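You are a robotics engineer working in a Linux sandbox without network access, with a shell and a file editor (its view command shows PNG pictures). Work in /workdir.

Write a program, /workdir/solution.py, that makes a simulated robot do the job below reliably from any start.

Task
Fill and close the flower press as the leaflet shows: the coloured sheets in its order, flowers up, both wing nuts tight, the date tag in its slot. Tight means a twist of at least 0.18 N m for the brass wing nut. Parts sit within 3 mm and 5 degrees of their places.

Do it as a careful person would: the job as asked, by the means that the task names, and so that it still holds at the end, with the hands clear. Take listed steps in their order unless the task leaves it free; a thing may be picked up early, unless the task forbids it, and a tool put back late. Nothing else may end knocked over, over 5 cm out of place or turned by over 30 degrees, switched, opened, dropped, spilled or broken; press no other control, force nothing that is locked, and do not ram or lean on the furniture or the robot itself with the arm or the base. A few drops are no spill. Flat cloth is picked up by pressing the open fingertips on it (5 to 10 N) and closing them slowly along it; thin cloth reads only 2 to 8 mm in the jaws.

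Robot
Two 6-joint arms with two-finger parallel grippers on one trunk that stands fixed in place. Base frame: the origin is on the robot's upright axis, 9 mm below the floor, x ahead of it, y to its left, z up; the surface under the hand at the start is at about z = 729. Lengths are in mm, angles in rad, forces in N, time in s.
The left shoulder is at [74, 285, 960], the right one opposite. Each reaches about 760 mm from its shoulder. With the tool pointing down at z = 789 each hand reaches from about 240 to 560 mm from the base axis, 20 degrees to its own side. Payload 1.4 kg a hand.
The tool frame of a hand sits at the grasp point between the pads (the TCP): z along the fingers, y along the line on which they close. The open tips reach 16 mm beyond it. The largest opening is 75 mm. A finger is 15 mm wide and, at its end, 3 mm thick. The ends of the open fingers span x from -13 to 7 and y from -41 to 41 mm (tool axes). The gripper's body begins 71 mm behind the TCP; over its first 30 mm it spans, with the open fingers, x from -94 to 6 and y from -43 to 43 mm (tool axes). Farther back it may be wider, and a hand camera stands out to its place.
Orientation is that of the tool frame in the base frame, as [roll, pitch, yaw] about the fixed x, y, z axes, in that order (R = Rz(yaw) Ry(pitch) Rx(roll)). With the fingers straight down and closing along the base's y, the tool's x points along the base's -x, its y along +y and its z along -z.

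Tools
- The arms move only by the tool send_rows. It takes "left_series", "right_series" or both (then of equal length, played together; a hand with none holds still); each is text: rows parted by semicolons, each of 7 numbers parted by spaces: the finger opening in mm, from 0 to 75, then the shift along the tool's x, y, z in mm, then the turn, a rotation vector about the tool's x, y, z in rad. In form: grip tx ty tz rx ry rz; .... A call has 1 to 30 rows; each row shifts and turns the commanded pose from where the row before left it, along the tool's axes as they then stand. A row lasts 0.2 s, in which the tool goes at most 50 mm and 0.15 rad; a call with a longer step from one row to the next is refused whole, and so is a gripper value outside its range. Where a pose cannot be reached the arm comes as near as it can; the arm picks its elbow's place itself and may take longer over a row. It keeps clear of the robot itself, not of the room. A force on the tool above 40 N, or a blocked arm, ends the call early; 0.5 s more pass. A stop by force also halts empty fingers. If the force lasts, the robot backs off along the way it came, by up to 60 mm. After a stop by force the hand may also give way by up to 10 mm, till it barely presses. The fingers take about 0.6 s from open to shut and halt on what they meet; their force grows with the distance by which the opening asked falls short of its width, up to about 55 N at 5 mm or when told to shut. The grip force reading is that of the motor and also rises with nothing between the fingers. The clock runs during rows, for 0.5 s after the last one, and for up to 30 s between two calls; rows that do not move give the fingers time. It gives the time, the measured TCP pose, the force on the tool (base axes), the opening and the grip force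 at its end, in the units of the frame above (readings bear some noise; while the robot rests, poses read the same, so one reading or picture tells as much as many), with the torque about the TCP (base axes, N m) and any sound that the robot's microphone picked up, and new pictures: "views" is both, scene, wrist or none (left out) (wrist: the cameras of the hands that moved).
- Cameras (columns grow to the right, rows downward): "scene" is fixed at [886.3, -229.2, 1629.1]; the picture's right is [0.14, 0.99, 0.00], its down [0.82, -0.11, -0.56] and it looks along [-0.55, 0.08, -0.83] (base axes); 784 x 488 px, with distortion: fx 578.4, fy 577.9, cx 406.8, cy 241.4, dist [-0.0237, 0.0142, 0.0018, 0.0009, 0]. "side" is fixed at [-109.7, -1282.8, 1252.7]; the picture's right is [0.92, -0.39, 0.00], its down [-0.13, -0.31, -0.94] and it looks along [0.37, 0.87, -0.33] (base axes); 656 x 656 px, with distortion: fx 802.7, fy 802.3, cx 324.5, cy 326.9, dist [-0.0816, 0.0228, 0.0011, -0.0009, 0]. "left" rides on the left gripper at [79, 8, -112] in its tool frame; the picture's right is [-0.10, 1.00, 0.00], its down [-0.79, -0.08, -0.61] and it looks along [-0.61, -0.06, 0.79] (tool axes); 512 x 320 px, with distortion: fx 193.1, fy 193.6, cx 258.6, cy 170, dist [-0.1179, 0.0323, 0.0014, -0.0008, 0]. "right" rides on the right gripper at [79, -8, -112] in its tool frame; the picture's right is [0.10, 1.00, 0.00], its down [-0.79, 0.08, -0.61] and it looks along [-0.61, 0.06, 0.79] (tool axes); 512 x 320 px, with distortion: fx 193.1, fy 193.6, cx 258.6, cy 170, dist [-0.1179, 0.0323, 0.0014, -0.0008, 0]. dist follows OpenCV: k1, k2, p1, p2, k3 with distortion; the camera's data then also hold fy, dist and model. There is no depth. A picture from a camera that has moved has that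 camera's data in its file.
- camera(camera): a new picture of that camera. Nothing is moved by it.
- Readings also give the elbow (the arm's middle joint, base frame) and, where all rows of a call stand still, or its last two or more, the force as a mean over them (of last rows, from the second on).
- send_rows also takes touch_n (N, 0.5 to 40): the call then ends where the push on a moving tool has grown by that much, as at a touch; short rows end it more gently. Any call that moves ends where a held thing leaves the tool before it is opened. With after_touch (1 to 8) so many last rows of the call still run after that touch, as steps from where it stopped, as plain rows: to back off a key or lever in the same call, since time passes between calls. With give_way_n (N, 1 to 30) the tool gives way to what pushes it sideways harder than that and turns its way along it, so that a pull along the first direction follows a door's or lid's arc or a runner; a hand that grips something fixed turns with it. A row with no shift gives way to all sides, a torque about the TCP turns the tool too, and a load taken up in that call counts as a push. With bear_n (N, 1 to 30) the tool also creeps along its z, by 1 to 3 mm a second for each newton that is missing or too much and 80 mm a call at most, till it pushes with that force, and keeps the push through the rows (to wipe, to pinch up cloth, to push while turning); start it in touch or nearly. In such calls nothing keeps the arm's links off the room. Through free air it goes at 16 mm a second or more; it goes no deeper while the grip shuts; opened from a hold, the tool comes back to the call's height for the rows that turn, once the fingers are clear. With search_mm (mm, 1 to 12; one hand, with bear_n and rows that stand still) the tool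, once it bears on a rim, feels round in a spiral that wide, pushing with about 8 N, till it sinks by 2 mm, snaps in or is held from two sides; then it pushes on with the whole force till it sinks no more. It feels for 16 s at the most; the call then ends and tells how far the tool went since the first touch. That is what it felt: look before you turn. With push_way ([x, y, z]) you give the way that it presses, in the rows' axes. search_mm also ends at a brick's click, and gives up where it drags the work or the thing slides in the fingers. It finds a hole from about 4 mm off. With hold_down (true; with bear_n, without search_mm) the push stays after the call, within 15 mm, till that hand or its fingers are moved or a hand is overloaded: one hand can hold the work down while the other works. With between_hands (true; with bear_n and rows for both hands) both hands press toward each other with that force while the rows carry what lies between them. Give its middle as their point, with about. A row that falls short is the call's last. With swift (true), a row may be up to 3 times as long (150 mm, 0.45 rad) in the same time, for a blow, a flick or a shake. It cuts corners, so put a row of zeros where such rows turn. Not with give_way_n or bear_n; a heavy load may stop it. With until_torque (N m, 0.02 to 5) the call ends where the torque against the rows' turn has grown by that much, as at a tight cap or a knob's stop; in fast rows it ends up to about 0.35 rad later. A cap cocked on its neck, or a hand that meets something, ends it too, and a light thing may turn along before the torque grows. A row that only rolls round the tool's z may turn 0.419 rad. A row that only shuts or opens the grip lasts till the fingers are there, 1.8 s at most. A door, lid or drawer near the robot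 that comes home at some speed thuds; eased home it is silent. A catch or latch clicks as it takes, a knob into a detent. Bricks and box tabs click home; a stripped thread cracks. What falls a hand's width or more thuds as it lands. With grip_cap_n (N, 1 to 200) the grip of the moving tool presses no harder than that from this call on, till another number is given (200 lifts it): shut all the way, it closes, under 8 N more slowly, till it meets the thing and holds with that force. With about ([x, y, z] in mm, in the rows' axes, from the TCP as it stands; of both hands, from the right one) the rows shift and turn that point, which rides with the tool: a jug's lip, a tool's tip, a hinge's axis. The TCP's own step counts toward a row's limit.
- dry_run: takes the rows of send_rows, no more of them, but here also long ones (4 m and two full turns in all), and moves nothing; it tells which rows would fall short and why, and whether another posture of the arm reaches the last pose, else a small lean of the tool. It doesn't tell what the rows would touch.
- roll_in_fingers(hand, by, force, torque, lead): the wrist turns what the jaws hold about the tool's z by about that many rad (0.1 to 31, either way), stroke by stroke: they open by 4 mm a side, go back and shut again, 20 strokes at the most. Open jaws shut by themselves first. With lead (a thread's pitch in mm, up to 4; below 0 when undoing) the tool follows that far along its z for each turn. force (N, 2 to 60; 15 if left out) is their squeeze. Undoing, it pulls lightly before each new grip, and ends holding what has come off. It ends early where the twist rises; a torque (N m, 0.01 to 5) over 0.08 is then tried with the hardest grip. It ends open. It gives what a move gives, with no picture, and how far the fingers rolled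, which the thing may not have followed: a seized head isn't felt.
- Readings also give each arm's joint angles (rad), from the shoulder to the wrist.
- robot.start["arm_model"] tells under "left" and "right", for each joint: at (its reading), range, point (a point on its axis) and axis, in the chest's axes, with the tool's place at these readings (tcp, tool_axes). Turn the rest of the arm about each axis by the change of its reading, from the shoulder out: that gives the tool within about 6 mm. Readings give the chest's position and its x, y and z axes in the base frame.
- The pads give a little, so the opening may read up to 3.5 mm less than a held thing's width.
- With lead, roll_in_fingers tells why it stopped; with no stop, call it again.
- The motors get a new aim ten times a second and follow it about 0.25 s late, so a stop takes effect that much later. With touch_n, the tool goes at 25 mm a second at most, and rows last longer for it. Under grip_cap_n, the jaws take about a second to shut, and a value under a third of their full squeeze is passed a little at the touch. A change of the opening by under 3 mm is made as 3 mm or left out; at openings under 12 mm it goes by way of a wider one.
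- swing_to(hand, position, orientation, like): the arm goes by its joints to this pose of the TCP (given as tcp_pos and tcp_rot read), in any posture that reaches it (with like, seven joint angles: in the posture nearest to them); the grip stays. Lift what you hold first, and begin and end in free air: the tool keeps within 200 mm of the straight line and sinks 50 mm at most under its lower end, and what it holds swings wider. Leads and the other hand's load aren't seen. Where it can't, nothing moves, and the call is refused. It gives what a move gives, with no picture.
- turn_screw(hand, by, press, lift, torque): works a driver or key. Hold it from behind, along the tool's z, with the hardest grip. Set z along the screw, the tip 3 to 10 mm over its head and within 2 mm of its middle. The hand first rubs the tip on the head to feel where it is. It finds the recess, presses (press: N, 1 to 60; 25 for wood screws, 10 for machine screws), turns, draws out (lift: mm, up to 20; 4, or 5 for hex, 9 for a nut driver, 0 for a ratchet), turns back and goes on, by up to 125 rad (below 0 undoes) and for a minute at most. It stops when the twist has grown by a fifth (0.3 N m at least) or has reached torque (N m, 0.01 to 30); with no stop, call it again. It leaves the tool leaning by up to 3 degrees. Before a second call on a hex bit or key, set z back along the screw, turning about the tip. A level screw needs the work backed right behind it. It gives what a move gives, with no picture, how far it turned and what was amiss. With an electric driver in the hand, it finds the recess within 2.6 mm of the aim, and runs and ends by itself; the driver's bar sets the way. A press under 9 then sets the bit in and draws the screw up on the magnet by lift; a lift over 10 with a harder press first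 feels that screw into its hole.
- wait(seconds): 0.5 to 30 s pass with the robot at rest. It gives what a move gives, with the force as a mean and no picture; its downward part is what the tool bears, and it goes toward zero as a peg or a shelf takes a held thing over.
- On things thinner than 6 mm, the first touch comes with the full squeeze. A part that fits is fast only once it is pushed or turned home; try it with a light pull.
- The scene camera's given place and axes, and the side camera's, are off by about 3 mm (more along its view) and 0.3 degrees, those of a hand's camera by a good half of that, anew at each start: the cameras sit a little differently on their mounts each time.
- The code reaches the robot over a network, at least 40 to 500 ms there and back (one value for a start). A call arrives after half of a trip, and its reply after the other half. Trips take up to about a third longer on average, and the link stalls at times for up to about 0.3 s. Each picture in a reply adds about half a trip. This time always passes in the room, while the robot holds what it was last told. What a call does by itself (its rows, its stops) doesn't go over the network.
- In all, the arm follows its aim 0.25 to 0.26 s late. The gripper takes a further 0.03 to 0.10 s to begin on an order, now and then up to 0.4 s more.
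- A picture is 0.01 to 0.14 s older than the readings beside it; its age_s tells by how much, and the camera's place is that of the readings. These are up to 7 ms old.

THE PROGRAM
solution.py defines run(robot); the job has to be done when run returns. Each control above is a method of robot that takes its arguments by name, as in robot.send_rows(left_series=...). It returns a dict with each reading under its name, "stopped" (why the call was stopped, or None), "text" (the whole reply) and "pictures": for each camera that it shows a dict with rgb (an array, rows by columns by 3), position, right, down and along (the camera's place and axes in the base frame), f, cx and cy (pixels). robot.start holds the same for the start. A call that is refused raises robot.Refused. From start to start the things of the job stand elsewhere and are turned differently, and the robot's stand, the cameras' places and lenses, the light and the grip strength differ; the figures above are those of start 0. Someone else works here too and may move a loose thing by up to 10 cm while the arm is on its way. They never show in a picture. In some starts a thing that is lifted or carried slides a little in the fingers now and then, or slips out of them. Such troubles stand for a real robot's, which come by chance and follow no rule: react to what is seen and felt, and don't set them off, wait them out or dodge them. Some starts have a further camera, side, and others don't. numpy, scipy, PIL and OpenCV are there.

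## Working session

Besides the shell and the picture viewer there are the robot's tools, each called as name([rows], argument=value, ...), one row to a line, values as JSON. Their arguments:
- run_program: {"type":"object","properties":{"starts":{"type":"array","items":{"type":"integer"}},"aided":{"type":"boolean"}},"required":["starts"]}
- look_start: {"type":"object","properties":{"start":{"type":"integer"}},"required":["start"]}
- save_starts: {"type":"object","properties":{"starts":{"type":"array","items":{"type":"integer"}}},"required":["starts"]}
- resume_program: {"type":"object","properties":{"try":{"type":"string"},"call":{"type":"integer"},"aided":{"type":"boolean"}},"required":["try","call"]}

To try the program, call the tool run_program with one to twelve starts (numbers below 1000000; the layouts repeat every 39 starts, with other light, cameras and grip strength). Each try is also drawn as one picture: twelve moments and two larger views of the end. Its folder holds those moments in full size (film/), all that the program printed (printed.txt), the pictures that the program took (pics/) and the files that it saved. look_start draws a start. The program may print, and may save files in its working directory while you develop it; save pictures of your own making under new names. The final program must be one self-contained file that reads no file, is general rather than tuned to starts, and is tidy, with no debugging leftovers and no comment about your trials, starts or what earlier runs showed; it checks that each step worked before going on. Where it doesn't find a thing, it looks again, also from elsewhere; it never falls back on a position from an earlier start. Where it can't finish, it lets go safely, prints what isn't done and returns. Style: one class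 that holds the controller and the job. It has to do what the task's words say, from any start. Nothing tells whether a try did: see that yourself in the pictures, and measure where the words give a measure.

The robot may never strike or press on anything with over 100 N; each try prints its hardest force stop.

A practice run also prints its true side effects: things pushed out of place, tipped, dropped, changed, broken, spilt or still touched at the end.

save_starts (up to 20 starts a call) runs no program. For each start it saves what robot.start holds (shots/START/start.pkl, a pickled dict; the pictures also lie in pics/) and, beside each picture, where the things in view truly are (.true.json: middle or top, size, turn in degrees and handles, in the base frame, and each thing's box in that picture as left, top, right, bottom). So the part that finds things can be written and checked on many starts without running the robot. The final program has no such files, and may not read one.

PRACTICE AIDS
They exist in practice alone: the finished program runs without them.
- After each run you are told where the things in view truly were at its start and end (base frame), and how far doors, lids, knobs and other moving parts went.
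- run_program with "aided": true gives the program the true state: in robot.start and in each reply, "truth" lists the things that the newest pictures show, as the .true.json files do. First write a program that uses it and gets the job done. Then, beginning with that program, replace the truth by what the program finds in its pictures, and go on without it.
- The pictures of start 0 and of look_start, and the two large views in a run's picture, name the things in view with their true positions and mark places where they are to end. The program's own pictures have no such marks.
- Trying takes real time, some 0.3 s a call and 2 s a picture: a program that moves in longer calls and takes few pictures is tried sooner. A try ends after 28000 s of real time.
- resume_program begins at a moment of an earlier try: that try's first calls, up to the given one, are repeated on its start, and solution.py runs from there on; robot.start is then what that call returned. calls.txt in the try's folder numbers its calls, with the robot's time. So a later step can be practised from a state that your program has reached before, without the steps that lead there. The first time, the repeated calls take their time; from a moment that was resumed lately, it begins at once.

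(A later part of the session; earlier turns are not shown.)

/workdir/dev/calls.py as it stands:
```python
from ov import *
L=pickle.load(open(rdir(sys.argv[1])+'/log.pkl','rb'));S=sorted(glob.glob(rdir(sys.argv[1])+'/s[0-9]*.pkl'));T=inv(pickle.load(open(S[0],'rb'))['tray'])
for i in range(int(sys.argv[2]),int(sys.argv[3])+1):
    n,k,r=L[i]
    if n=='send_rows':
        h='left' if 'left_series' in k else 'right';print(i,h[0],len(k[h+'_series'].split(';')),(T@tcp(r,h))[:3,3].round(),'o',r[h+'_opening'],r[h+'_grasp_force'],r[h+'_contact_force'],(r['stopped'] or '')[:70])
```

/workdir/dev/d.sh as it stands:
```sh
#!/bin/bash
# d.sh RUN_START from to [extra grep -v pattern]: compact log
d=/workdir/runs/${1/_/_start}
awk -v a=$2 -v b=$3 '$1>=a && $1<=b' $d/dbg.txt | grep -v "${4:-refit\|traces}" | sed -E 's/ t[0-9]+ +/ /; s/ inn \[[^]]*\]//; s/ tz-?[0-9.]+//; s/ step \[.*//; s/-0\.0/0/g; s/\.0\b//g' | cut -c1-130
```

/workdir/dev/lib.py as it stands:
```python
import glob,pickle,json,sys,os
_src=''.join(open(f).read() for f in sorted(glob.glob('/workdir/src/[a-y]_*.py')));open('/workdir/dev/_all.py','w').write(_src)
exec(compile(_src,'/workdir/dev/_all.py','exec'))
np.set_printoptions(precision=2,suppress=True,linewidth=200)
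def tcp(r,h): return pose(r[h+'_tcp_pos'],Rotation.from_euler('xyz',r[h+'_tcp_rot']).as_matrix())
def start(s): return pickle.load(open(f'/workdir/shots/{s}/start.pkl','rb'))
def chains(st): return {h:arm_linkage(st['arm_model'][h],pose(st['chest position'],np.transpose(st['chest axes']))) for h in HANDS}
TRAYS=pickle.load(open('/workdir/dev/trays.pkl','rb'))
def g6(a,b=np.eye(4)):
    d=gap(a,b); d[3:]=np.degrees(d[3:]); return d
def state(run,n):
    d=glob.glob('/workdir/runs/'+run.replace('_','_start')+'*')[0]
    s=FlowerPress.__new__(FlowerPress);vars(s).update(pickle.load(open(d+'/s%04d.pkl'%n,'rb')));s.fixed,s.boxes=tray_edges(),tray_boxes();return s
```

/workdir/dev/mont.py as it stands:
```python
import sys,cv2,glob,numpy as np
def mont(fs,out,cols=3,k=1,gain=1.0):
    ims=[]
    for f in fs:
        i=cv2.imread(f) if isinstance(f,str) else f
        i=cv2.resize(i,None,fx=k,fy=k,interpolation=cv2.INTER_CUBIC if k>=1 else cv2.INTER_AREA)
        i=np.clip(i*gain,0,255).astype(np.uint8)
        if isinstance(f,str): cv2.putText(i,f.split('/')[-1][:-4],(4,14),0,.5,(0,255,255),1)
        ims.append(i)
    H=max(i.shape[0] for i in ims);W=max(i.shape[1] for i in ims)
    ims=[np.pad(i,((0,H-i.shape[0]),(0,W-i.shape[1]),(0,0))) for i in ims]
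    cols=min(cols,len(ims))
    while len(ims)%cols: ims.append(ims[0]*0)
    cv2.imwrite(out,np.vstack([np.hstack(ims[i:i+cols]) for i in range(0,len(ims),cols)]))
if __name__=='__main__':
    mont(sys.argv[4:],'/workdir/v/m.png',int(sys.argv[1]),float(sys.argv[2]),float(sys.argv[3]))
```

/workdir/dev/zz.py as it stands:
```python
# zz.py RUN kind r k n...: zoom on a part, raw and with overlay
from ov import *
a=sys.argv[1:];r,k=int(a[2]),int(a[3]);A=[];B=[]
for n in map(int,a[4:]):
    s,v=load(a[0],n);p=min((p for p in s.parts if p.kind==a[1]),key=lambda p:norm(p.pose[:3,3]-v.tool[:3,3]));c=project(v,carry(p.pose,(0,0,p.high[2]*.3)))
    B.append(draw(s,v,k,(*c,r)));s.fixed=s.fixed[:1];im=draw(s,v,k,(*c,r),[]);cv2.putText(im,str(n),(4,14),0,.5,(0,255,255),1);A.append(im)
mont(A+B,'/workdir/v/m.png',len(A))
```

```bash
cd /workdir; cat src/a_geom.py src/c_kit.py
```

```text
"""Fills and closes the flower press.

All work is planned in the frame of the tray: its origin is under the middle of the press, on the
tray's top, with x away from the robot, y along the press and z up (mm). The arms' readings are too
rough for the fits, so each hand takes its true place from the edges that its camera sees.
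"""
from contextlib import contextmanager, suppress
from functools import lru_cache
from itertools import chain, islice, permutations, product, takewhile
from types import SimpleNamespace

import cv2
import numpy as np
from scipy.ndimage import binary_fill_holes
from scipy.spatial.transform import Rotation

inv, norm, rad = np.linalg.inv, np.linalg.norm, np.radians
HANDS = ("left", "right")


# ---------------------------------------------------------------- rigid motions

def pose(shift=(0, 0, 0), turn=(0, 0, 0)):
    """A 4 x 4 pose from a shift and a turn (a matrix or a rotation vector)."""
    turn = np.asarray(turn, float)
    out = np.eye(4)
    out[:3, :3] = turn if turn.ndim == 2 else cv2.Rodrigues(turn)[0]
    out[:3, 3] = shift
    return out


def flat(x, y, z, yaw=0.0):
    return pose((x, y, z), (0, 0, yaw))


def carry(frame, points):
    return np.asarray(points, float) @ frame[:3, :3].T + frame[:3, 3]


def unit(vector):
    return vector / norm(vector)


def turn_of(frame):
    return Rotation.from_matrix(frame[:3, :3]).as_rotvec()


def yaw_of(frame):
    return np.arctan2(frame[1, 0] - frame[0, 1], frame[0, 0] + frame[1, 1])


def tilt_of(frame):
    return np.arccos(np.clip(frame[2, 2], -1, 1))


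def wrap(angle, period=2 * np.pi):
    return (angle + period / 2) % period - period / 2


def gap(goal, now):
    """The shift and the turn, both in the outer axes, that lead from one pose to another."""
    return np.r_[goal[:3, 3] - now[:3, 3], turn_of(goal[:3, :3] @ now[:3, :3].T)]


def nudge(frame, step):
    """A pose shifted, and turned about its own origin, in the outer axes."""
    step = np.r_[step, np.zeros(6 - len(step))]
    return pose(frame[:3, 3] + step[:3], cv2.Rodrigues(step[3:])[0] @ frame[:3, :3])


def raised(frame, height):
    return nudge(frame, (0, 0, height))


def at_height(frame, z):
    return raised(frame, z - frame[2, 3])


def hand_down(place, yaw, pitch=0.0, lean=0.0):
    """A tool pose with the fingers down. At yaw 0 the camera is on the robot's side; pitch turns
    about the closing line and lowers the camera, lean lowers the finger on the tool's +y side."""
    return pose(place, Rotation.from_euler("ZXY", [yaw, -lean, np.pi - pitch]).as_matrix())


# ---------------------------------------------------------------- arm kinematics

def arm_linkage(model, chest):
    keep = [i for i, axis in enumerate(model["axis"]) if norm(axis) > 0.5]
    axes = np.array(model["axis"], float)[keep] @ chest[:3, :3].T
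    tool = pose(model["tcp"], Rotation.from_matrix(np.transpose(model["tool_axes"])).as_matrix())
    return SimpleNamespace(
        keep=keep, axes=axes / norm(axes, axis=1)[:, None], tool=chest @ tool,
        points=carry(chest, np.array(model["point"])[keep]),
        at=np.array(model["at"])[keep], limits=np.array(model["range"])[keep])


def forward(linkage, joints):
    """The tool's pose and the arm's Jacobian at these joint angles."""
    frame, axes, points = np.eye(4), [], []
    for axis, point, angle in zip(linkage.axes, linkage.points, joints - linkage.at):
        axes.append(frame[:3, :3] @ axis)
        points.append(carry(frame, point))
        turn = cv2.Rodrigues(axis * angle)[0]
        frame = frame @ pose(point - turn @ point, turn)
    frame = frame @ linkage.tool
    return frame, np.c_[np.cross(axes, frame[:3, 3] - points), axes].T


def joints_for(linkage, goal):
    """Joint angles of the elbow-up posture at a tool pose (base frame); out of reach, the arm is
    straight. The three middle axes are parallel and the last two meet in the wrist."""
    axes, points = linkage.axes, linkage.points
    spin = lambda k, angle: cv2.Rodrigues(axes[k] * angle)[0]
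    angle = lambda k, a, b: np.arctan2(np.linalg.det([axes[k], a, b]), a @ b - (a @ axes[k]) * (b @ axes[k]))
    whole = goal @ inv(linkage.tool)
    wrist = points[5] + axes[5] * ((points[4] - points[5]) @ axes[5])
    out = carry(whole, wrist) - points[0]
    heading = angle(0, wrist - points[0], out)
    out, turn = spin(0, -heading) @ out + points[0], spin(0, -heading) @ whole[:3, :3]
    aside = np.arcsin(np.clip(axes[1] @ turn @ axes[5], -1, 1)) - np.arcsin(axes[1] @ axes[5])
    aside *= np.sign(np.linalg.det([axes[4], axes[5], axes[1]]))
    pitch = angle(1, spin(4, aside) @ axes[5], turn @ axes[5])
    roll = angle(5, axes[4], spin(4, -aside) @ spin(1, -pitch) @ turn @ axes[4])
    links = np.array([points[2] - points[1], points[3] - points[2],
                      out - spin(1, pitch) @ (wrist - points[3]) - points[1]])
    upper, fore, span = links - np.outer(links @ axes[1], axes[1])
    bent = angle(1, upper, fore)
    cosine = (span @ span - upper @ upper - fore @ fore) / (2 * norm(upper) * norm(fore))
    elbow = np.sign(bent) * np.arccos(np.clip(cosine, -1, 1)) - bent
    shoulder = angle(1, upper + spin(1, elbow) @ fore, span)
    middle = np.array([shoulder, elbow, pitch - shoulder - elbow]) * np.sign(axes[1:4] @ axes[1])
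    return wrap(linkage.at + np.r_[heading, middle, aside, roll])


# ---------------------------------------------------------------- shapes of the kit and the hand

RAIL_TOP, BASE_TOP, STUD_TOP, STUD_Y, TABLE = 10.0, 14.0, 74.3, 78.0, -9.0
TABLE_NEAR, TRAY_NEAR, TRAY_FAR = -210.0, -178.0, 201.0
RACK_X, RACK_Y, PEG_X = (-123.0, -33.0, 57.0, 147.0), 245.0, -113.0
THREAD_START, THREAD_PITCH, SLOT_DEPTH = 62.5, 1.0, 9.0
TAG_HOLDER = np.array([(PEG_X - 9, -24, 0), (PEG_X + 9, 24, 9.9)])
SIZES = {"spacer": (52, 180, 4), "sheet": (52, 180, 1.8), "top": (60, 200, 12), "base": (60, 200, BASE_TOP),
         "washer": (22, 22, 3), "nut": (13, 31, 15), "tag": (4, 34, 50)}
PLATES = ("spacer", "sheet", "top")
SHEET_COLOURS = ("yellow", "green", "pink", "blue")
PLATE_COLOURS = ("wood",) + SHEET_COLOURS


def part_edges(kind, colour):
    z = SIZES[kind][2]
    if kind in ("spacer", "sheet"):
        end = np.array([(26, -90), (26, 90), (3.5, 90), (3.5, 74.5), (-3.5, 74.5), (-3.5, 90), (-26, 90)])
        return np.vstack([level_line(side * end, z + 0.6, colour, z) for side in (1, -1)])
    if kind == "top":
        holes = [level_line(circle(3.4, 10, 0, y)[::-1], z, colour, trim=0) for y in (STUD_Y, -STUD_Y)]
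        return np.vstack(holes + [level_line(rectangle(-30, 30, -100, 100), z, colour, z, trim=7),
                                  level_line(rectangle(-2.3, 2.3, -17.3, 17.3)[::-1], z, colour)])
    if kind == "base":
        return np.vstack([level_line([(30 * s, -66 * s), (30 * s, 66 * s)], z, colour, z) for s in (1, -1)])
    return np.zeros((0, 13))


def part_pieces(kind):
    """A part as the corners of convex bodies."""
    turned = lambda *rings: np.array([(x, y, z) for radius, z in rings for x, y in circle(radius, 24)[1:]])
    upright = lambda shape, half: np.array([(x, y, z) for y, z in shape for x in (-half, half)])
    if kind == "nut":
        wing = np.array([(6, 0.3), (12, 4.4), (15.2, 8.7), (15.1, 12.8), (13.4, 15), (10, 15), (6.9, 11.4), (4.8, 7.2)])
        return [turned((6.05, 0), (5.35, 7.9)), upright(wing, 1), upright(wing * (-1, 1), 1)]
    if kind == "washer":
        return [turned((10.9, 0), (10.9, 3))]
    if kind == "tag":
        return [upright([(side * y, z) for y, z in ((15.5, 0), (17, 4), (17, 42), (9, 50)) for side in (1, -1)], 2)]
    x, y, z = SIZES[kind]
    return [box_points((-x / 2, -y / 2, 0), (x / 2, y / 2, z), 500)]


def new_part(kind, colour, frame, state="loose"):
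    """A part's origin is the middle of its underside. It is loose, held, placed or lost."""
    half, pieces = np.array(SIZES[kind]) * (0.5, 0.5, 0), part_pieces(kind)
    low, high = -half, half + (0, 0, SIZES[kind][2])
    skin = box_points(low, high, 5) if kind in PLATES else np.vstack(
        [piece * k + piece.mean(0) * (1 - k) for piece in pieces for k in (1, 0.5)])
    return SimpleNamespace(
        kind=kind, colour=colour, name=f"{colour} sheet" if kind == "sheet" else kind, pose=frame, state=state,
        edges=part_edges(kind, colour), pieces=pieces, skin=skin, low=low, high=high, relaid=False, mishaps=0)


def middle_of(part):
    return carry(part.pose, (part.low + part.high) / 2)


def corners_of(part, frame=None):
    return carry(part.pose if frame is None else frame, np.vstack(part.pieces))


def facing(part):
    """The way that points up when a part lies flat."""
    return part.pose[:3, 0] * np.copysign(1, part.pose[2, 0]) if part.kind == "tag" else part.pose[:3, 2]


def slope_of(part):
    return np.arccos(np.clip(facing(part)[2], -1, 1))


def ends_off(part, frame):
    """How far the two ends that must fit, over the studs or into the slot, are from a pose."""
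    ends = np.outer((1, -1), (0, STUD_Y if part.kind in PLATES else 17 if part.kind == "tag" else 0, 0))
    return carry(part.pose, ends) - carry(frame, ends)


def tray_boxes():
    """The table, the tray and what is fixed to it, as the low and high corners of boxes."""
    boxes = [((TABLE_NEAR, -900, -60), (900, 900, TABLE)), ((TRAY_NEAR - 1.5, -360, -20), (TRAY_FAR + 1.5, 360, 0)), TAG_HOLDER]
    halves = [((TRAY_NEAR, 348, 0), (TRAY_FAR, 360, 16)), ((-38.3, 70.5, 0), (38.3, 108.3, 8)),
              ((-118, 50, 0), (-108, 60, 9)), ((-3, STUD_Y - 3, 0), (3, STUD_Y + 3, STUD_TOP))]
    halves += [((near, y - 4, 0), (far, y + 4, RAIL_TOP))
               for near, far, y in ((57, 198, 50), (-160, 184, RACK_Y - 50), (-160, 184, RACK_Y + 50))]
    return np.sort(np.vstack([boxes, halves, np.multiply(halves, (1, -1, 1))]), axis=1)


def box_distance(points, low, high):
    """The distance of points from a box, below zero inside it."""
    beyond = np.maximum(low - points, points - high)
    return norm(np.maximum(beyond, 0), axis=-1) + np.minimum(beyond.max(-1), 0)


def tray_edges():
    """What is fixed to the tray: its rims, the rails, the cradle of the press, the tag's holder."""
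    lines = [level_line(rectangle(-122, -104, -24, 24), 10, "pale", 10),
             level_line([(TRAY_NEAR, 340), (TRAY_NEAR, -340)], 0, "light", 9, step=5),
             level_line([(TRAY_FAR, -340), (TRAY_FAR, 340)], 0, "light", 9, step=5)]
    cradle = np.array([(31, 70.5), (38.3, 70.5), (38.3, 108.3), (-38.3, 108.3), (-38.3, 70.5), (-31, 70.5)])
    for side in (1, -1):
        lines.append(level_line(side * cradle, 8, "pale", 8))
        lines.append(level_line(side * np.array([(-165, 348), (165, 348)]), 16, "pink", 16, step=6))
        lines.append(level_line(side * np.array([(165, 360), (-165, 360)]), 16, "pink", 16, step=6))
        for near, far, y in ((-160, 184, -RACK_Y), (57, 195, 0), (-160, 184, RACK_Y)):
            y += 50 * side
            lines.append(level_line(rectangle(near, far, y - 4, y + 4), RAIL_TOP, "pale", 10))
    return np.vstack(lines)


FINGER_Z = (15, 8, 0, -10, -20, -30, -40, -50)
FINGER_THICKNESS = (1.9, 3.4, 4.85, 6.45, 9.95, 14.2, 18.3, 22.3)
FINGER_BACK = (-4.2, -10.6, -17.4, -24, -32, -48, -63, -82)
FINGER_FRONT, FINGER_TIP = 8.2, 16.0


def finger_edges(opening):
    """The fingers' outline as their own camera sees it (tool frame)."""
    lines = []
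    for side in (1, -1):
        outer = [(FINGER_FRONT, side * (opening / 2 + t), z) for z, t in zip(FINGER_Z, FINGER_THICKNESS)]
        inner = [(x, side * (opening / 2 + 0.14), z) for z, x in zip(FINGER_Z[:4], FINGER_BACK)]
        lines.append(edge_line(outer, "dark", face=(-side, 0, 0), step=2, trim=0))
        if opening > 20:
            lines.append(edge_line(inner, "dark", face=(0, -1, 0), step=4, trim=0))
    return np.vstack(lines)


def finger_points(opening, side):
    """Corners of one finger (tool frame)."""
    rows = zip((FINGER_TIP,) + FINGER_Z[1:] + (-66,), FINGER_THICKNESS + (23,), FINGER_BACK + (-94,))
    return np.array([(x, side * (opening / 2 + y), z) for z, thickness, back in rows
                     for x in (7.2, back) for y in (0, thickness)])


def box_points(low, high, step):
    axes = [np.linspace(a, b, int(np.ceil((b - a) / step)) + 1) for a, b in zip(low, high)]
    return np.stack(np.meshgrid(*axes, indexing="ij"), -1).reshape(-1, 3)


@lru_cache
def hand_points(opening):
    """Points all over a hand (tool frame), and the room that each of them should have."""
    points = [box_points((-94, -46, -101), (8, 46, -71), 6), box_points((-80, -38, -240), (-5, 38, -101), 20),
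              box_points((0, -12, -132), (74, 12, -112), 8), box_points((70, -22, -138), (102, 22, -104), 6)]
    for z in np.r_[FINGER_TIP:0:-2, 0:-66:-5]:
        thickness, back = (np.interp(-z, np.negative(FINGER_Z + (-56,)), sizes)
                           for sizes in (FINGER_THICKNESS + (23,), FINGER_BACK + (-94,)))
        finger = box_points((back, opening / 2, z), (7, opening / 2 + thickness, z), 2.5 if z > 0 else 5)
        points += [finger, finger * (1, -1, 1)]
    points = np.vstack(points)
    return points, 0.3 + 0.05 * (FINGER_TIP - points[:, 2]).clip(0, 130)


def grip_pose(point, yaw, pitch, lean, under):
    """The tool pose whose pads are centred on a point, with their lowest corner so far under it."""
    pad = np.array([(7, -14), (7, FINGER_TIP), (-3.5, FINGER_TIP), (-17.4, 0)])
    heights = -pad @ (np.sin(pitch), np.cos(pitch))
    first = heights.argmin()
    ends = [[np.interp(heights[first] + under, heights[first::way] + 1e-6 * np.arange(len(pad[first::way])), c)
             for c in pad[first::way].T] for way in (1, -1)]
    x, z = np.mean(ends, 0)
    return hand_down(point, yaw, pitch, lean) @ pose((-x, 0, -z))


def hull_of(view, points):
    return cv2.convexHull(np.clip(project(view, points), -2000, 2000).round().astype(np.int32))


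def blank(view, points, margin=3):
    """Marks what a convex body covers as not to be looked at."""
    hull = hull_of(view, points)
    cv2.fillConvexPoly(view.free, hull, 0)
    if margin:
        cv2.polylines(view.free, [hull], True, 0, 2 * margin)


def blank_hand(view, tool, opening, margin=3):
    for side in (1, -1):
        corners = carry(tool, finger_points(opening, side))
        for first in range(0, len(corners) - 4, 4):
            blank(view, corners[first:first + 8], margin)
    blank(view, carry(tool, box_points((-94, -62, -105), (8, 62, -66), 40)), margin)


def bare_tray():
    points = box_points((-170, -340, 0), (195, 340, 0), 7)
    x, y = points[:, 0], abs(points[:, 1])
    return points[((y > 115) & (y < 148)) | ((x < -48) & (y < 148)) | (x < -160) | (x > 185)]


def balance(view, points=bare_tray(), grey=None):
    """Scales the colours so that the bare tray, where it is seen most steeply, is of the standard
    grey. Returns the colour that it had; the given one stands in if too little tray is in view."""
    pixels = project(view, points[np.argsort(norm(points - view.pose[:3, 3], axis=1))])
    colours = sample(view.smooth, pixels)[sample(view.free, pixels) > 0.99]
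    if len(colours) > (25 if grey is None else 250):
        grey = np.median(colours[:max(250, len(colours) // 2)], 0)
    elif grey is None:
        grey = np.median(view.smooth, (0, 1))
    view.smooth = view.smooth * (GREY / np.maximum(grey, 3)).astype(np.float32)
    return grey


def likeness(rgb, colour, least=0.55):
    """How much each pixel is of a colour's hue and at least about as vivid, from 0 to 1."""
    tint = lambda colours: (colours + 1) / (colours.sum(-1, keepdims=True) + 3) - 1 / 3
    seen, wanted = tint(rgb), tint(np.float32(COLOURS[colour]) * GREY)
    vivid = np.maximum(seen @ wanted / (wanted @ wanted), 0)
    allowed = 0.013 + (0.15 if colour == "red" else 0.06) * vivid * norm(wanted)
    off = norm(seen - vivid[..., None] * wanted, axis=-1) / allowed
    return np.exp(-0.5 * off ** 2) * np.clip(4 * (vivid - least), 0, 1)


def brassiness(rgb):
    """Likeness to brass without the halo that it has on a dark ground, and with holes and glints."""
    yellow = rgb @ np.float32((0.45, 0.55, -1))
    rim = np.clip(0.55 * cv2.dilate(yellow, np.ones((5, 5))), 5, 18)
    brass = cv2.dilate(likeness(rgb, "brass"), np.ones((3, 3))) * np.clip((yellow - rim) / 4 + 0.5, 0, 1)
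    return np.maximum(brass, cv2.morphologyEx(brass, cv2.MORPH_CLOSE, np.ones((11, 11))) * binary_fill_holes(brass > 0.3))


def plan_of(view, low, high, z, step):
    """The picture as seen from straight above, on the level z: colours, what is in view, places."""
    x, y = np.meshgrid(np.arange(low[0], high[0], step), np.arange(low[1], high[1], step), indexing="ij")
    places = np.stack([x, y, np.full(x.shape, z)], -1)
    pixels = project(view, places)
    return sample(view.smooth, pixels), sample(view.free, pixels) > 0.99, places


def rack_places():
    """Where the kit's flat parts are laid out: (kind, pose)."""
    places = [(kind, x, y) for x in RACK_X for kind, y in (("spacer", RACK_Y), ("sheet", -RACK_Y))]
    return [(kind, flat(x, y, RAIL_TOP)) for kind, x, y in places + [("spacer", 85, 0), ("top", 167, 0)]]


def colour_on(view, frame, z):
    """How much a plate at this pose looks like wood and like each of the sheets."""
    pixels = project(view, carry(frame, box_points((-20, -70, z), (20, 70, z), 5)))
    colours, free = sample(view.smooth, pixels), sample(view.free, pixels)
    return np.array([(likeness(colours, name) * free).mean() for name in PLATE_COLOURS])


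def name_plates(views):
    """The plates on the racks, with each sheet's colour as the views show it."""
    sheets = [frame for kind, frame in rack_places() if kind == "sheet"]
    votes = np.array([sum(colour_on(view, frame, 3)[1:] for view in views) for frame in sheets])
    order = max(permutations(range(4)), key=lambda order: votes[range(4), order].sum())
    return [new_part("sheet", SHEET_COLOURS[k], frame) for k, frame in zip(order, sheets)] + [
        new_part(kind, "wood", frame) for kind, frame in rack_places() if kind != "sheet"]


def find_tray(picture, level):
    """The tray's pose in the base frame from one fixed camera, and how many edges bear it out."""
    view, step = view_of(picture), 5.0
    colours, free, places = plan_of(view, (-100, -750), (950, 700), level + RAIL_TOP, step)
    middle = free & (abs(places[..., 0] - 450) < 250) & (abs(places[..., 1]) < 400)
    if middle.sum() < 100:
        return None, 0
    grey = np.median(colours[middle] / (colours[middle].mean(1, keepdims=True) + 1), 0)
    colours = colours * (GREY / grey / np.median(colours[middle])).astype(np.float32)
    tint = norm(colours - colours.mean(2, keepdims=True), axis=2) + 0.3 * colours.mean(2)
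    blur = lambda image: cv2.GaussianBlur(image.astype(np.float32), (0, 0), 5)
    tint = np.clip(tint - blur(tint * free) / (blur(free) + 1e-3), -8, 8) * free
    plates = rack_places() + [("base", flat(0, 0, 0))]
    guesses = []
    for yaw in rad(np.arange(-30, 31, 2)):
        pattern = np.zeros((121, 161), np.float32)
        for kind, frame in plates:
            corners = np.array(SIZES[kind]) / 2 * [(1, 1, 0), (1, -1, 0), (-1, -1, 0), (-1, 1, 0)]
            corners = carry(flat(0, 0, 0, yaw) @ frame, corners)[:, 1::-1] / step + (80, 60)
            cv2.fillConvexPoly(pattern, corners.round().astype(np.int32), 1)
        score = cv2.matchTemplate(tint.astype(np.float32), pattern - blur(pattern), cv2.TM_CCORR)
        row, column = np.unravel_index(score.argmax(), score.shape)
        guesses.append((score.max(), flat(*places[row + 60, column + 80, :2], level, yaw)))
    tray = max(guesses, key=lambda guess: guess[0])[1]
    view.pose = inv(tray) @ view.pose
    balance(view)
    edges = [carry_edges(frame, part_edges(kind, PLATE_COLOURS[colour_on(view, frame, 3).argmax()]))
             for kind, frame in plates]
    fit = fit_edges([(view, np.vstack(edges + [tray_edges()]))], np.zeros(3),
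                    (15, 15, 15, 1e-4, 1e-4, 0.05), (6, 6, 4, 2.5, 2, 2))
    return tray @ fit.motion, fit.found * (fit.share > 0.4)
```

```bash
cd /workdir/dev; cat ov.py; python3 ov.py 036_214 685 699 707 710
```

```text
from lib import *
from mont import mont
def rdir(r): return glob.glob('/workdir/runs/%s*'%r)[0] if '_' not in r else glob.glob('/workdir/runs/%s_start%s'%tuple(r.split('_')))[0]
def load(r,n):
    d=rdir(r);v,parts,top=pickle.load(open(d+'/v%04d.pkl'%n,'rb'));v=SimpleNamespace(**v)
    V=sorted(glob.glob(d+'/v*.pkl'));F=sorted(glob.glob(d+'/pics/*_left.png')+glob.glob(d+'/pics/*_right.png'),key=lambda f:int(os.path.basename(f).split('_')[0]));f=F[V.index(d+'/v%04d.pkl'%n)-len(V)];v.raw=cv2.imread(f)
    v.smooth=cv2.GaussianBlur(v.raw[...,::-1].astype(np.float32),(0,0),.7);v.free=np.zeros(v.raw.shape[:2],np.float32);v.free[4:-4,4:-4]=1
    blank_hand(v,v.tool,v.opening,2);b=v.smooth.mean((0,1));balance(v);v.bal=np.clip(v.raw*(v.smooth.mean((0,1))/b)[::-1]*1.7,0,255).astype(np.uint8)
    s=FlowerPress(SimpleNamespace(start=start(int(d.split('start')[1])%39)));s.parts=[new_part(*p) for p in parts];s.stack_top=top
    return s,v
def draw(s,v,k=2,box=None,only=None):
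    im=cv2.resize(v.bal,None,fx=k,fy=k,interpolation=cv2.INTER_CUBIC)
    E=[(s.in_view(v,s.fixed),(0,255,0))]+[(s.edges_of(v,p),(255,255,0) if p.state in('loose','placed') else (255,0,255)) for p in s.parts if (only is None or any(p is q for q in only)) and not(p.state=='lost' and not p.pose[:3,3].any())]
    for e,c in E:
        if len(e):
            px=project(v,e[:,:3])
            for p in px[sample(v.free,px)>.99]: cv2.circle(im,tuple(((p+.5)*k).astype(int).tolist()),1,c,-1)
    if box: x,y,r=box;im=np.pad(im,((r*k,r*k),(r*k,r*k),(0,0)))[int(y)*k:(int(y)+2*r)*k,int(x)*k:(int(x)+2*r)*k]
    return im.copy()
if __name__=='__main__':
    a=sys.argv[1:];z=a[1].startswith('z');ims=[]
    for n in map(int,a[1+z:]):
        s,v=load(a[0],n);r=int(a[1][1:]) if z else 0
        im=draw(s,v,max(1,150//r),(*project(v,carry(v.tool,(0,0,12))),r)) if z else draw(s,v,2 if len(a)<3 else 1)
        cv2.putText(im,str(n),(4,14),0,.5,(0,255,255),1);ims.append(im)
    mont(ims,'/workdir/v/m.png',4 if z else 2)
```

View /workdir/v/m.png

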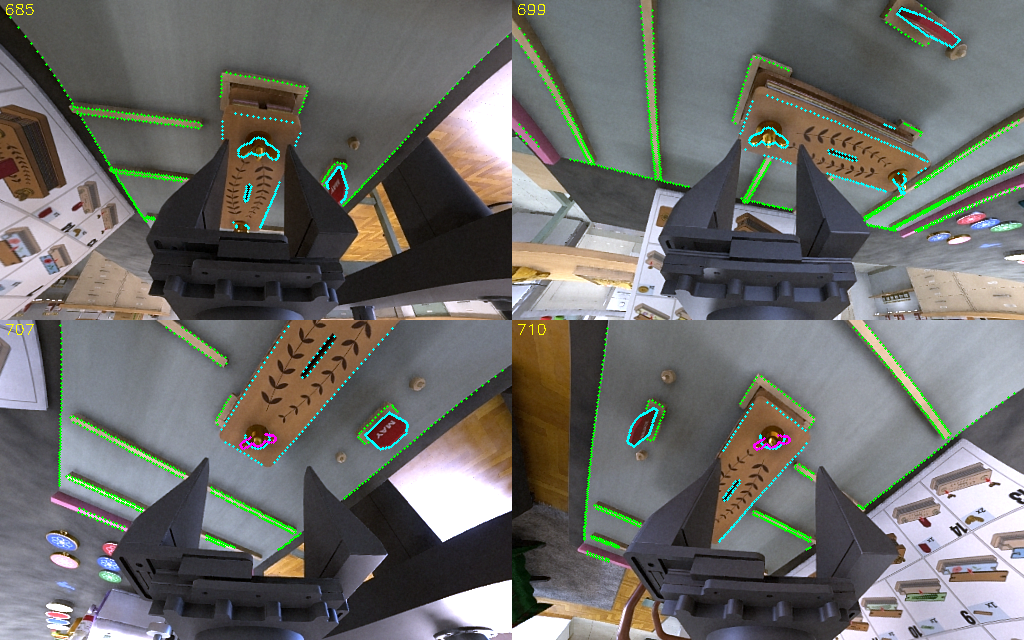

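```bash
cd /workdir/dev; ./d.sh 036_213 529 590 'traces\|refit'; python3 calls.py 036_214 686 697
```

```text
529 look r [-1.7 -79.5 93.6 115.3 1.6 4.5] n259 0.95 o44.7 F [0.3 0.5 -2]
529 seated True [-0.2 -77.5 62.5 0 0 -64]
529 ===== tighten
531 look r [4.4 -80.2 100.6 115.9 11.8 0.2] n257 0.90 o44.7 F [-5.5 -2.1 -0.7]
533 look r [-1.2 -79.7 83.4 116.1 12.2 -0.4] n229 0.85 o44.7 F [-4.7 -0.8 -0.7]
535 look r [0.5 -79 83 116 12 0.1] n229 0.86 o44.7 F [-4.9 -1.6 0.5]
535 wings [-0.2 -77.5 62.6 0 0 114.3]
536 grip 0 29.3 59.3
537 pre-open [-1.5 -75.3 82.1 -61.1 12.1 -0.2] F [-1.7 -1.3 2.9] T [-0.13  0.08  0.1 ]
538 grip 44 44.2 0.1
541 look r [-0.4 -79.2 102.4 117.2 12 0] n266 0.91 o44.2 F [-0.2 -0.1 1.5]
543 look r [3.3 -78.6 81.7 116.9 11.9 0.1] n226 0.86 o44.2 F [-6.4 -1.5 0.4]
545 look r [1.9 -80.4 82.1 117 11.9 -0.3] n226 0.86 o44.2 F [-5.3 -1.2 -0.2]
545 wings [-0.1 -77.5 61.8 0 0 114.7]
546 grip 0 29.3 60
547 pre-open [-1.7 -75 80.5 -61.1 11.5 -0.1] F [0.7 0 4.5] T [ 0.02 -0.18  0.04]
548 grip 44 44.2 0.2
551 look r [-0.3 -80.4 101.1 116.3 11.9 -0.1] n259 0.89 o44.2 F [-3 -1.1 0.2]
553 look r [1.5 -79.9 81.2 116.4 12.1 -0.1] n221 0.85 o44.2 F [-2.2 -0.8 0.4]
553 wings [-0.1 -77.5 60.5 0 0 110.3]
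554 grip 0 29.3 60.2
555 pre-open [-1.6 -74.3 79.8 -60.8 11.7 0] F [-3.6 -1.9 3.4] T [ 0.02 01  0.09]
556 grip 44 44.2 0
559 look r [1 -79.8 99.5 113.3 11.8 0.1] n249 0.87 o44.2 F [-0.2 0.5 1.2]
561 look r [1.9 -79.4 80.7 112.8 11.9 -0.1] n221 0.86 o44.2 F [-3 -0.4 0.7]
561 wings [0 -77.5 59.6 0 0 110.9]
562 grip 0 29 60
563 pre-open [-0.8 -75 79 -64.1 11.9 0.2] F [-5.1 -2.5 3.7] T [04 02  0.09]
564 grip 44 44 0.1
567 look r [1.3 -79.4 99.2 114 11.9 0.2] n250 0.87 o44 F [-0.5 0.3 1]
569 look r [0.5 -79.5 79.5 113.8 12 -0.1] n231 0.89 o44 F [-2 0.2 1.6]
569 !! find_wings the nut isn't between the fingers
569 !! stroke the nut isn't between the fingers
569 ===== nut
569 find nut
572 look r [-0.6 -87 110.2 -90.1 -0.4 -0.1] n246 0.97 o75 F [0.1 0 1.8]
574 look r [7.8 -71.6 112.3 30.1 -0.2 0.1] n334 0.94 o75 F [-3.2 -0.1 1.4]
574 recognise True nut [-0.5 -75.3 63.1 22.5 -22.4 131.9] tilt 25
576 look r [-4.7 -69.3 111.7 120.2 0 0.1] n298 0.97 o75 F [-0.4 0.3 1.9]
576 recognise True nut [0.2 -77.3 61.7 0.1 -0.1 124.4] tilt 0
578 look r [2.3 -80.2 101.1 124.1 11.5 -0.1] n283 0.96 o44 F [0.1 0.8 1.4]
580 look r [1.9 -79.9 81.1 124.7 12.3 -0.2] n244 0.88 o44 F [-1.8 -0.4 2.5]
580 wings [0 -78 61.3 0 0 119.4]
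581 grip 0 29.3 60
582 pre-open [-1.1 -75.2 79.5 -53.1 11.6 0] F [-4.8 -2.9 1.7] T [ 0.   08  0.08]
583 grip 44 44.2 0
586 look r [1 -79.8 99.3 121.5 11.9 -0.2] n273 0.93 o44.2 F [-1.1 -0.9 1]
588 look r [1.6 -80.1 80.9 121.6 12.1 0.2] n236 0.86 o44.2 F [-0.8 0.1 1.6]
588 wings [0.1 -78 60.5 0 0 118.5]
589 grip 0 29.3 59.7
590 pre-open [-0.4 -75.1 79.3 -55.8 11.5 -0.1] F [-5.3 -2.9 1.8] T [ 0.1  -0.1   0.09]
686 r 3 [  1. -82.  84.] o 29.4 58.0 [-0.1, -0.5, 1.8] 
687 r 25 [ -1. -81.  85.] o 29.4 58.1 [-2.3, 1.3, 3.3] stopped in row 8 (right hand): the torque grew by the amount asked; th
688 r 3 [ -2. -81.  85.] o 29.4 57.7 [4.6, -0.3, 4.4] 
689 r 3 [ -2. -81.  85.] o 29.4 58.2 [-3.5, -0.3, 0.3] 
690 r 3 [ -2. -81.  85.] o 29.4 58.0 [3.7, 1.4, 5.3] 
691 r 3 [ -2. -81.  85.] o 29.4 57.3 [1.6, 1.8, 3.7] 
692 r 3 [ -2. -81.  85.] o 29.4 58.0 [2.7, 1.4, 3.7] 
693 r 3 [ -3. -81.  85.] o 29.4 57.7 [0.0, 0.7, 1.2] 
694 r 3 [ -2. -81.  85.] o 29.4 57.9 [2.6, 1.5, 3.7] 
695 r 3 [ -3. -80.  85.] o 29.4 57.9 [2.5, 1.0, 4.3] 
696 r 3 [ -3. -80.  85.] o 29.4 58.5 [2.1, 1.3, 3.4] 
697 r 1 [ -4. -79.  84.] o 44.2 0.0 [1.2, 0.4, 0.8] 
```

```bash
cd /workdir/dev; ./d.sh 036_213 591 680 'traces\|refit\|look\| grip'; python3 zz.py 036_213 nut 50 3 535 553 561 569 588
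```

```text
596 wings [0.1 -78 60 0 0 119.8]
598 pre-open [-0.8 -75.5 78.4 -56.3 11.3 0] F [-1.3 -0.9 6.6] T [ 0.02 -0.11  0.07]
604 wings [0.1 -77.9 59.6 0 0 120.8]
606 pre-open [-0.8 -74.7 78.3 -55.9 11.3 0] F [1.5 1.1 5.5] T [ 0.12 -0.24  0.05]
612 wings [0.2 -77.9 58.7 0 0 121.7]
614 pre-open [-1 -74.5 77.5 -54.6 11.4 0.1] F [1 0.5 5.8] T [ 0.13 -0.22  0.06]
620 wings [0.2 -77.9 58.1 0 0 122.6]
622 pre-open [-1.5 -74.7 77.5 -53.8 11.5 0] F [0.9 0.6 5.3] T [-0.16  0.24  0.1 ]
630 wings [0.2 -77.9 57.5 0 0 125.3]
632 pre-open [-0.5 -75.6 77 -53.2 11.5 -0.1] F [-3.9 -2.2 1.9] T [ 0.03 08  0.05]
638 !! find_wings the nut isn't between the fingers
638 !! stroke the nut isn't between the fingers
638 ===== nut
638 find nut
643 recognise True nut [-5 -80.1 63.7 8.6 33.1 121] tilt 28
645 recognise False nut [-5 -80.1 63.7 8.6 33.1 121] tilt 28
645 approach left nut [-0.6 -69.8 81.8 -57.8 34 27.2] 44.3 
648 !! approach the nut isn't where it was
648 !! advance the nut isn't where it was
648 ===== nut
648 find nut
653 recognise True nut [-1.7 -78.5 61.1 0.4 -0.6 137.1] tilt 1
658 !! find_wings the nut isn't between the fingers
658 !! stroke the nut isn't between the fingers
658 ===== nut
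658 find nut
662 recognise True nut [0.3 -76.4 58.7 4.8 -0.2 -46.5] tilt 5
665 recognise True nut [3.6 -73.8 60.6 24.7 -3.6 -49] tilt 24
665 approach right nut [-1.9 -80.5 80.5 128.8 0 23.1] 44.3 
669 !! approach the nut isn't where it was
669 !! advance the nut isn't where it was
669 ===== nut
669 find nut
674 recognise True nut [-0.9 -76.5 60.6 0.2 0.3 -47] tilt 0
678 !! find_wings the nut isn't between the fingers
678 !! stroke the nut isn't between the fingers
678 ===== nut
678 find nut
```

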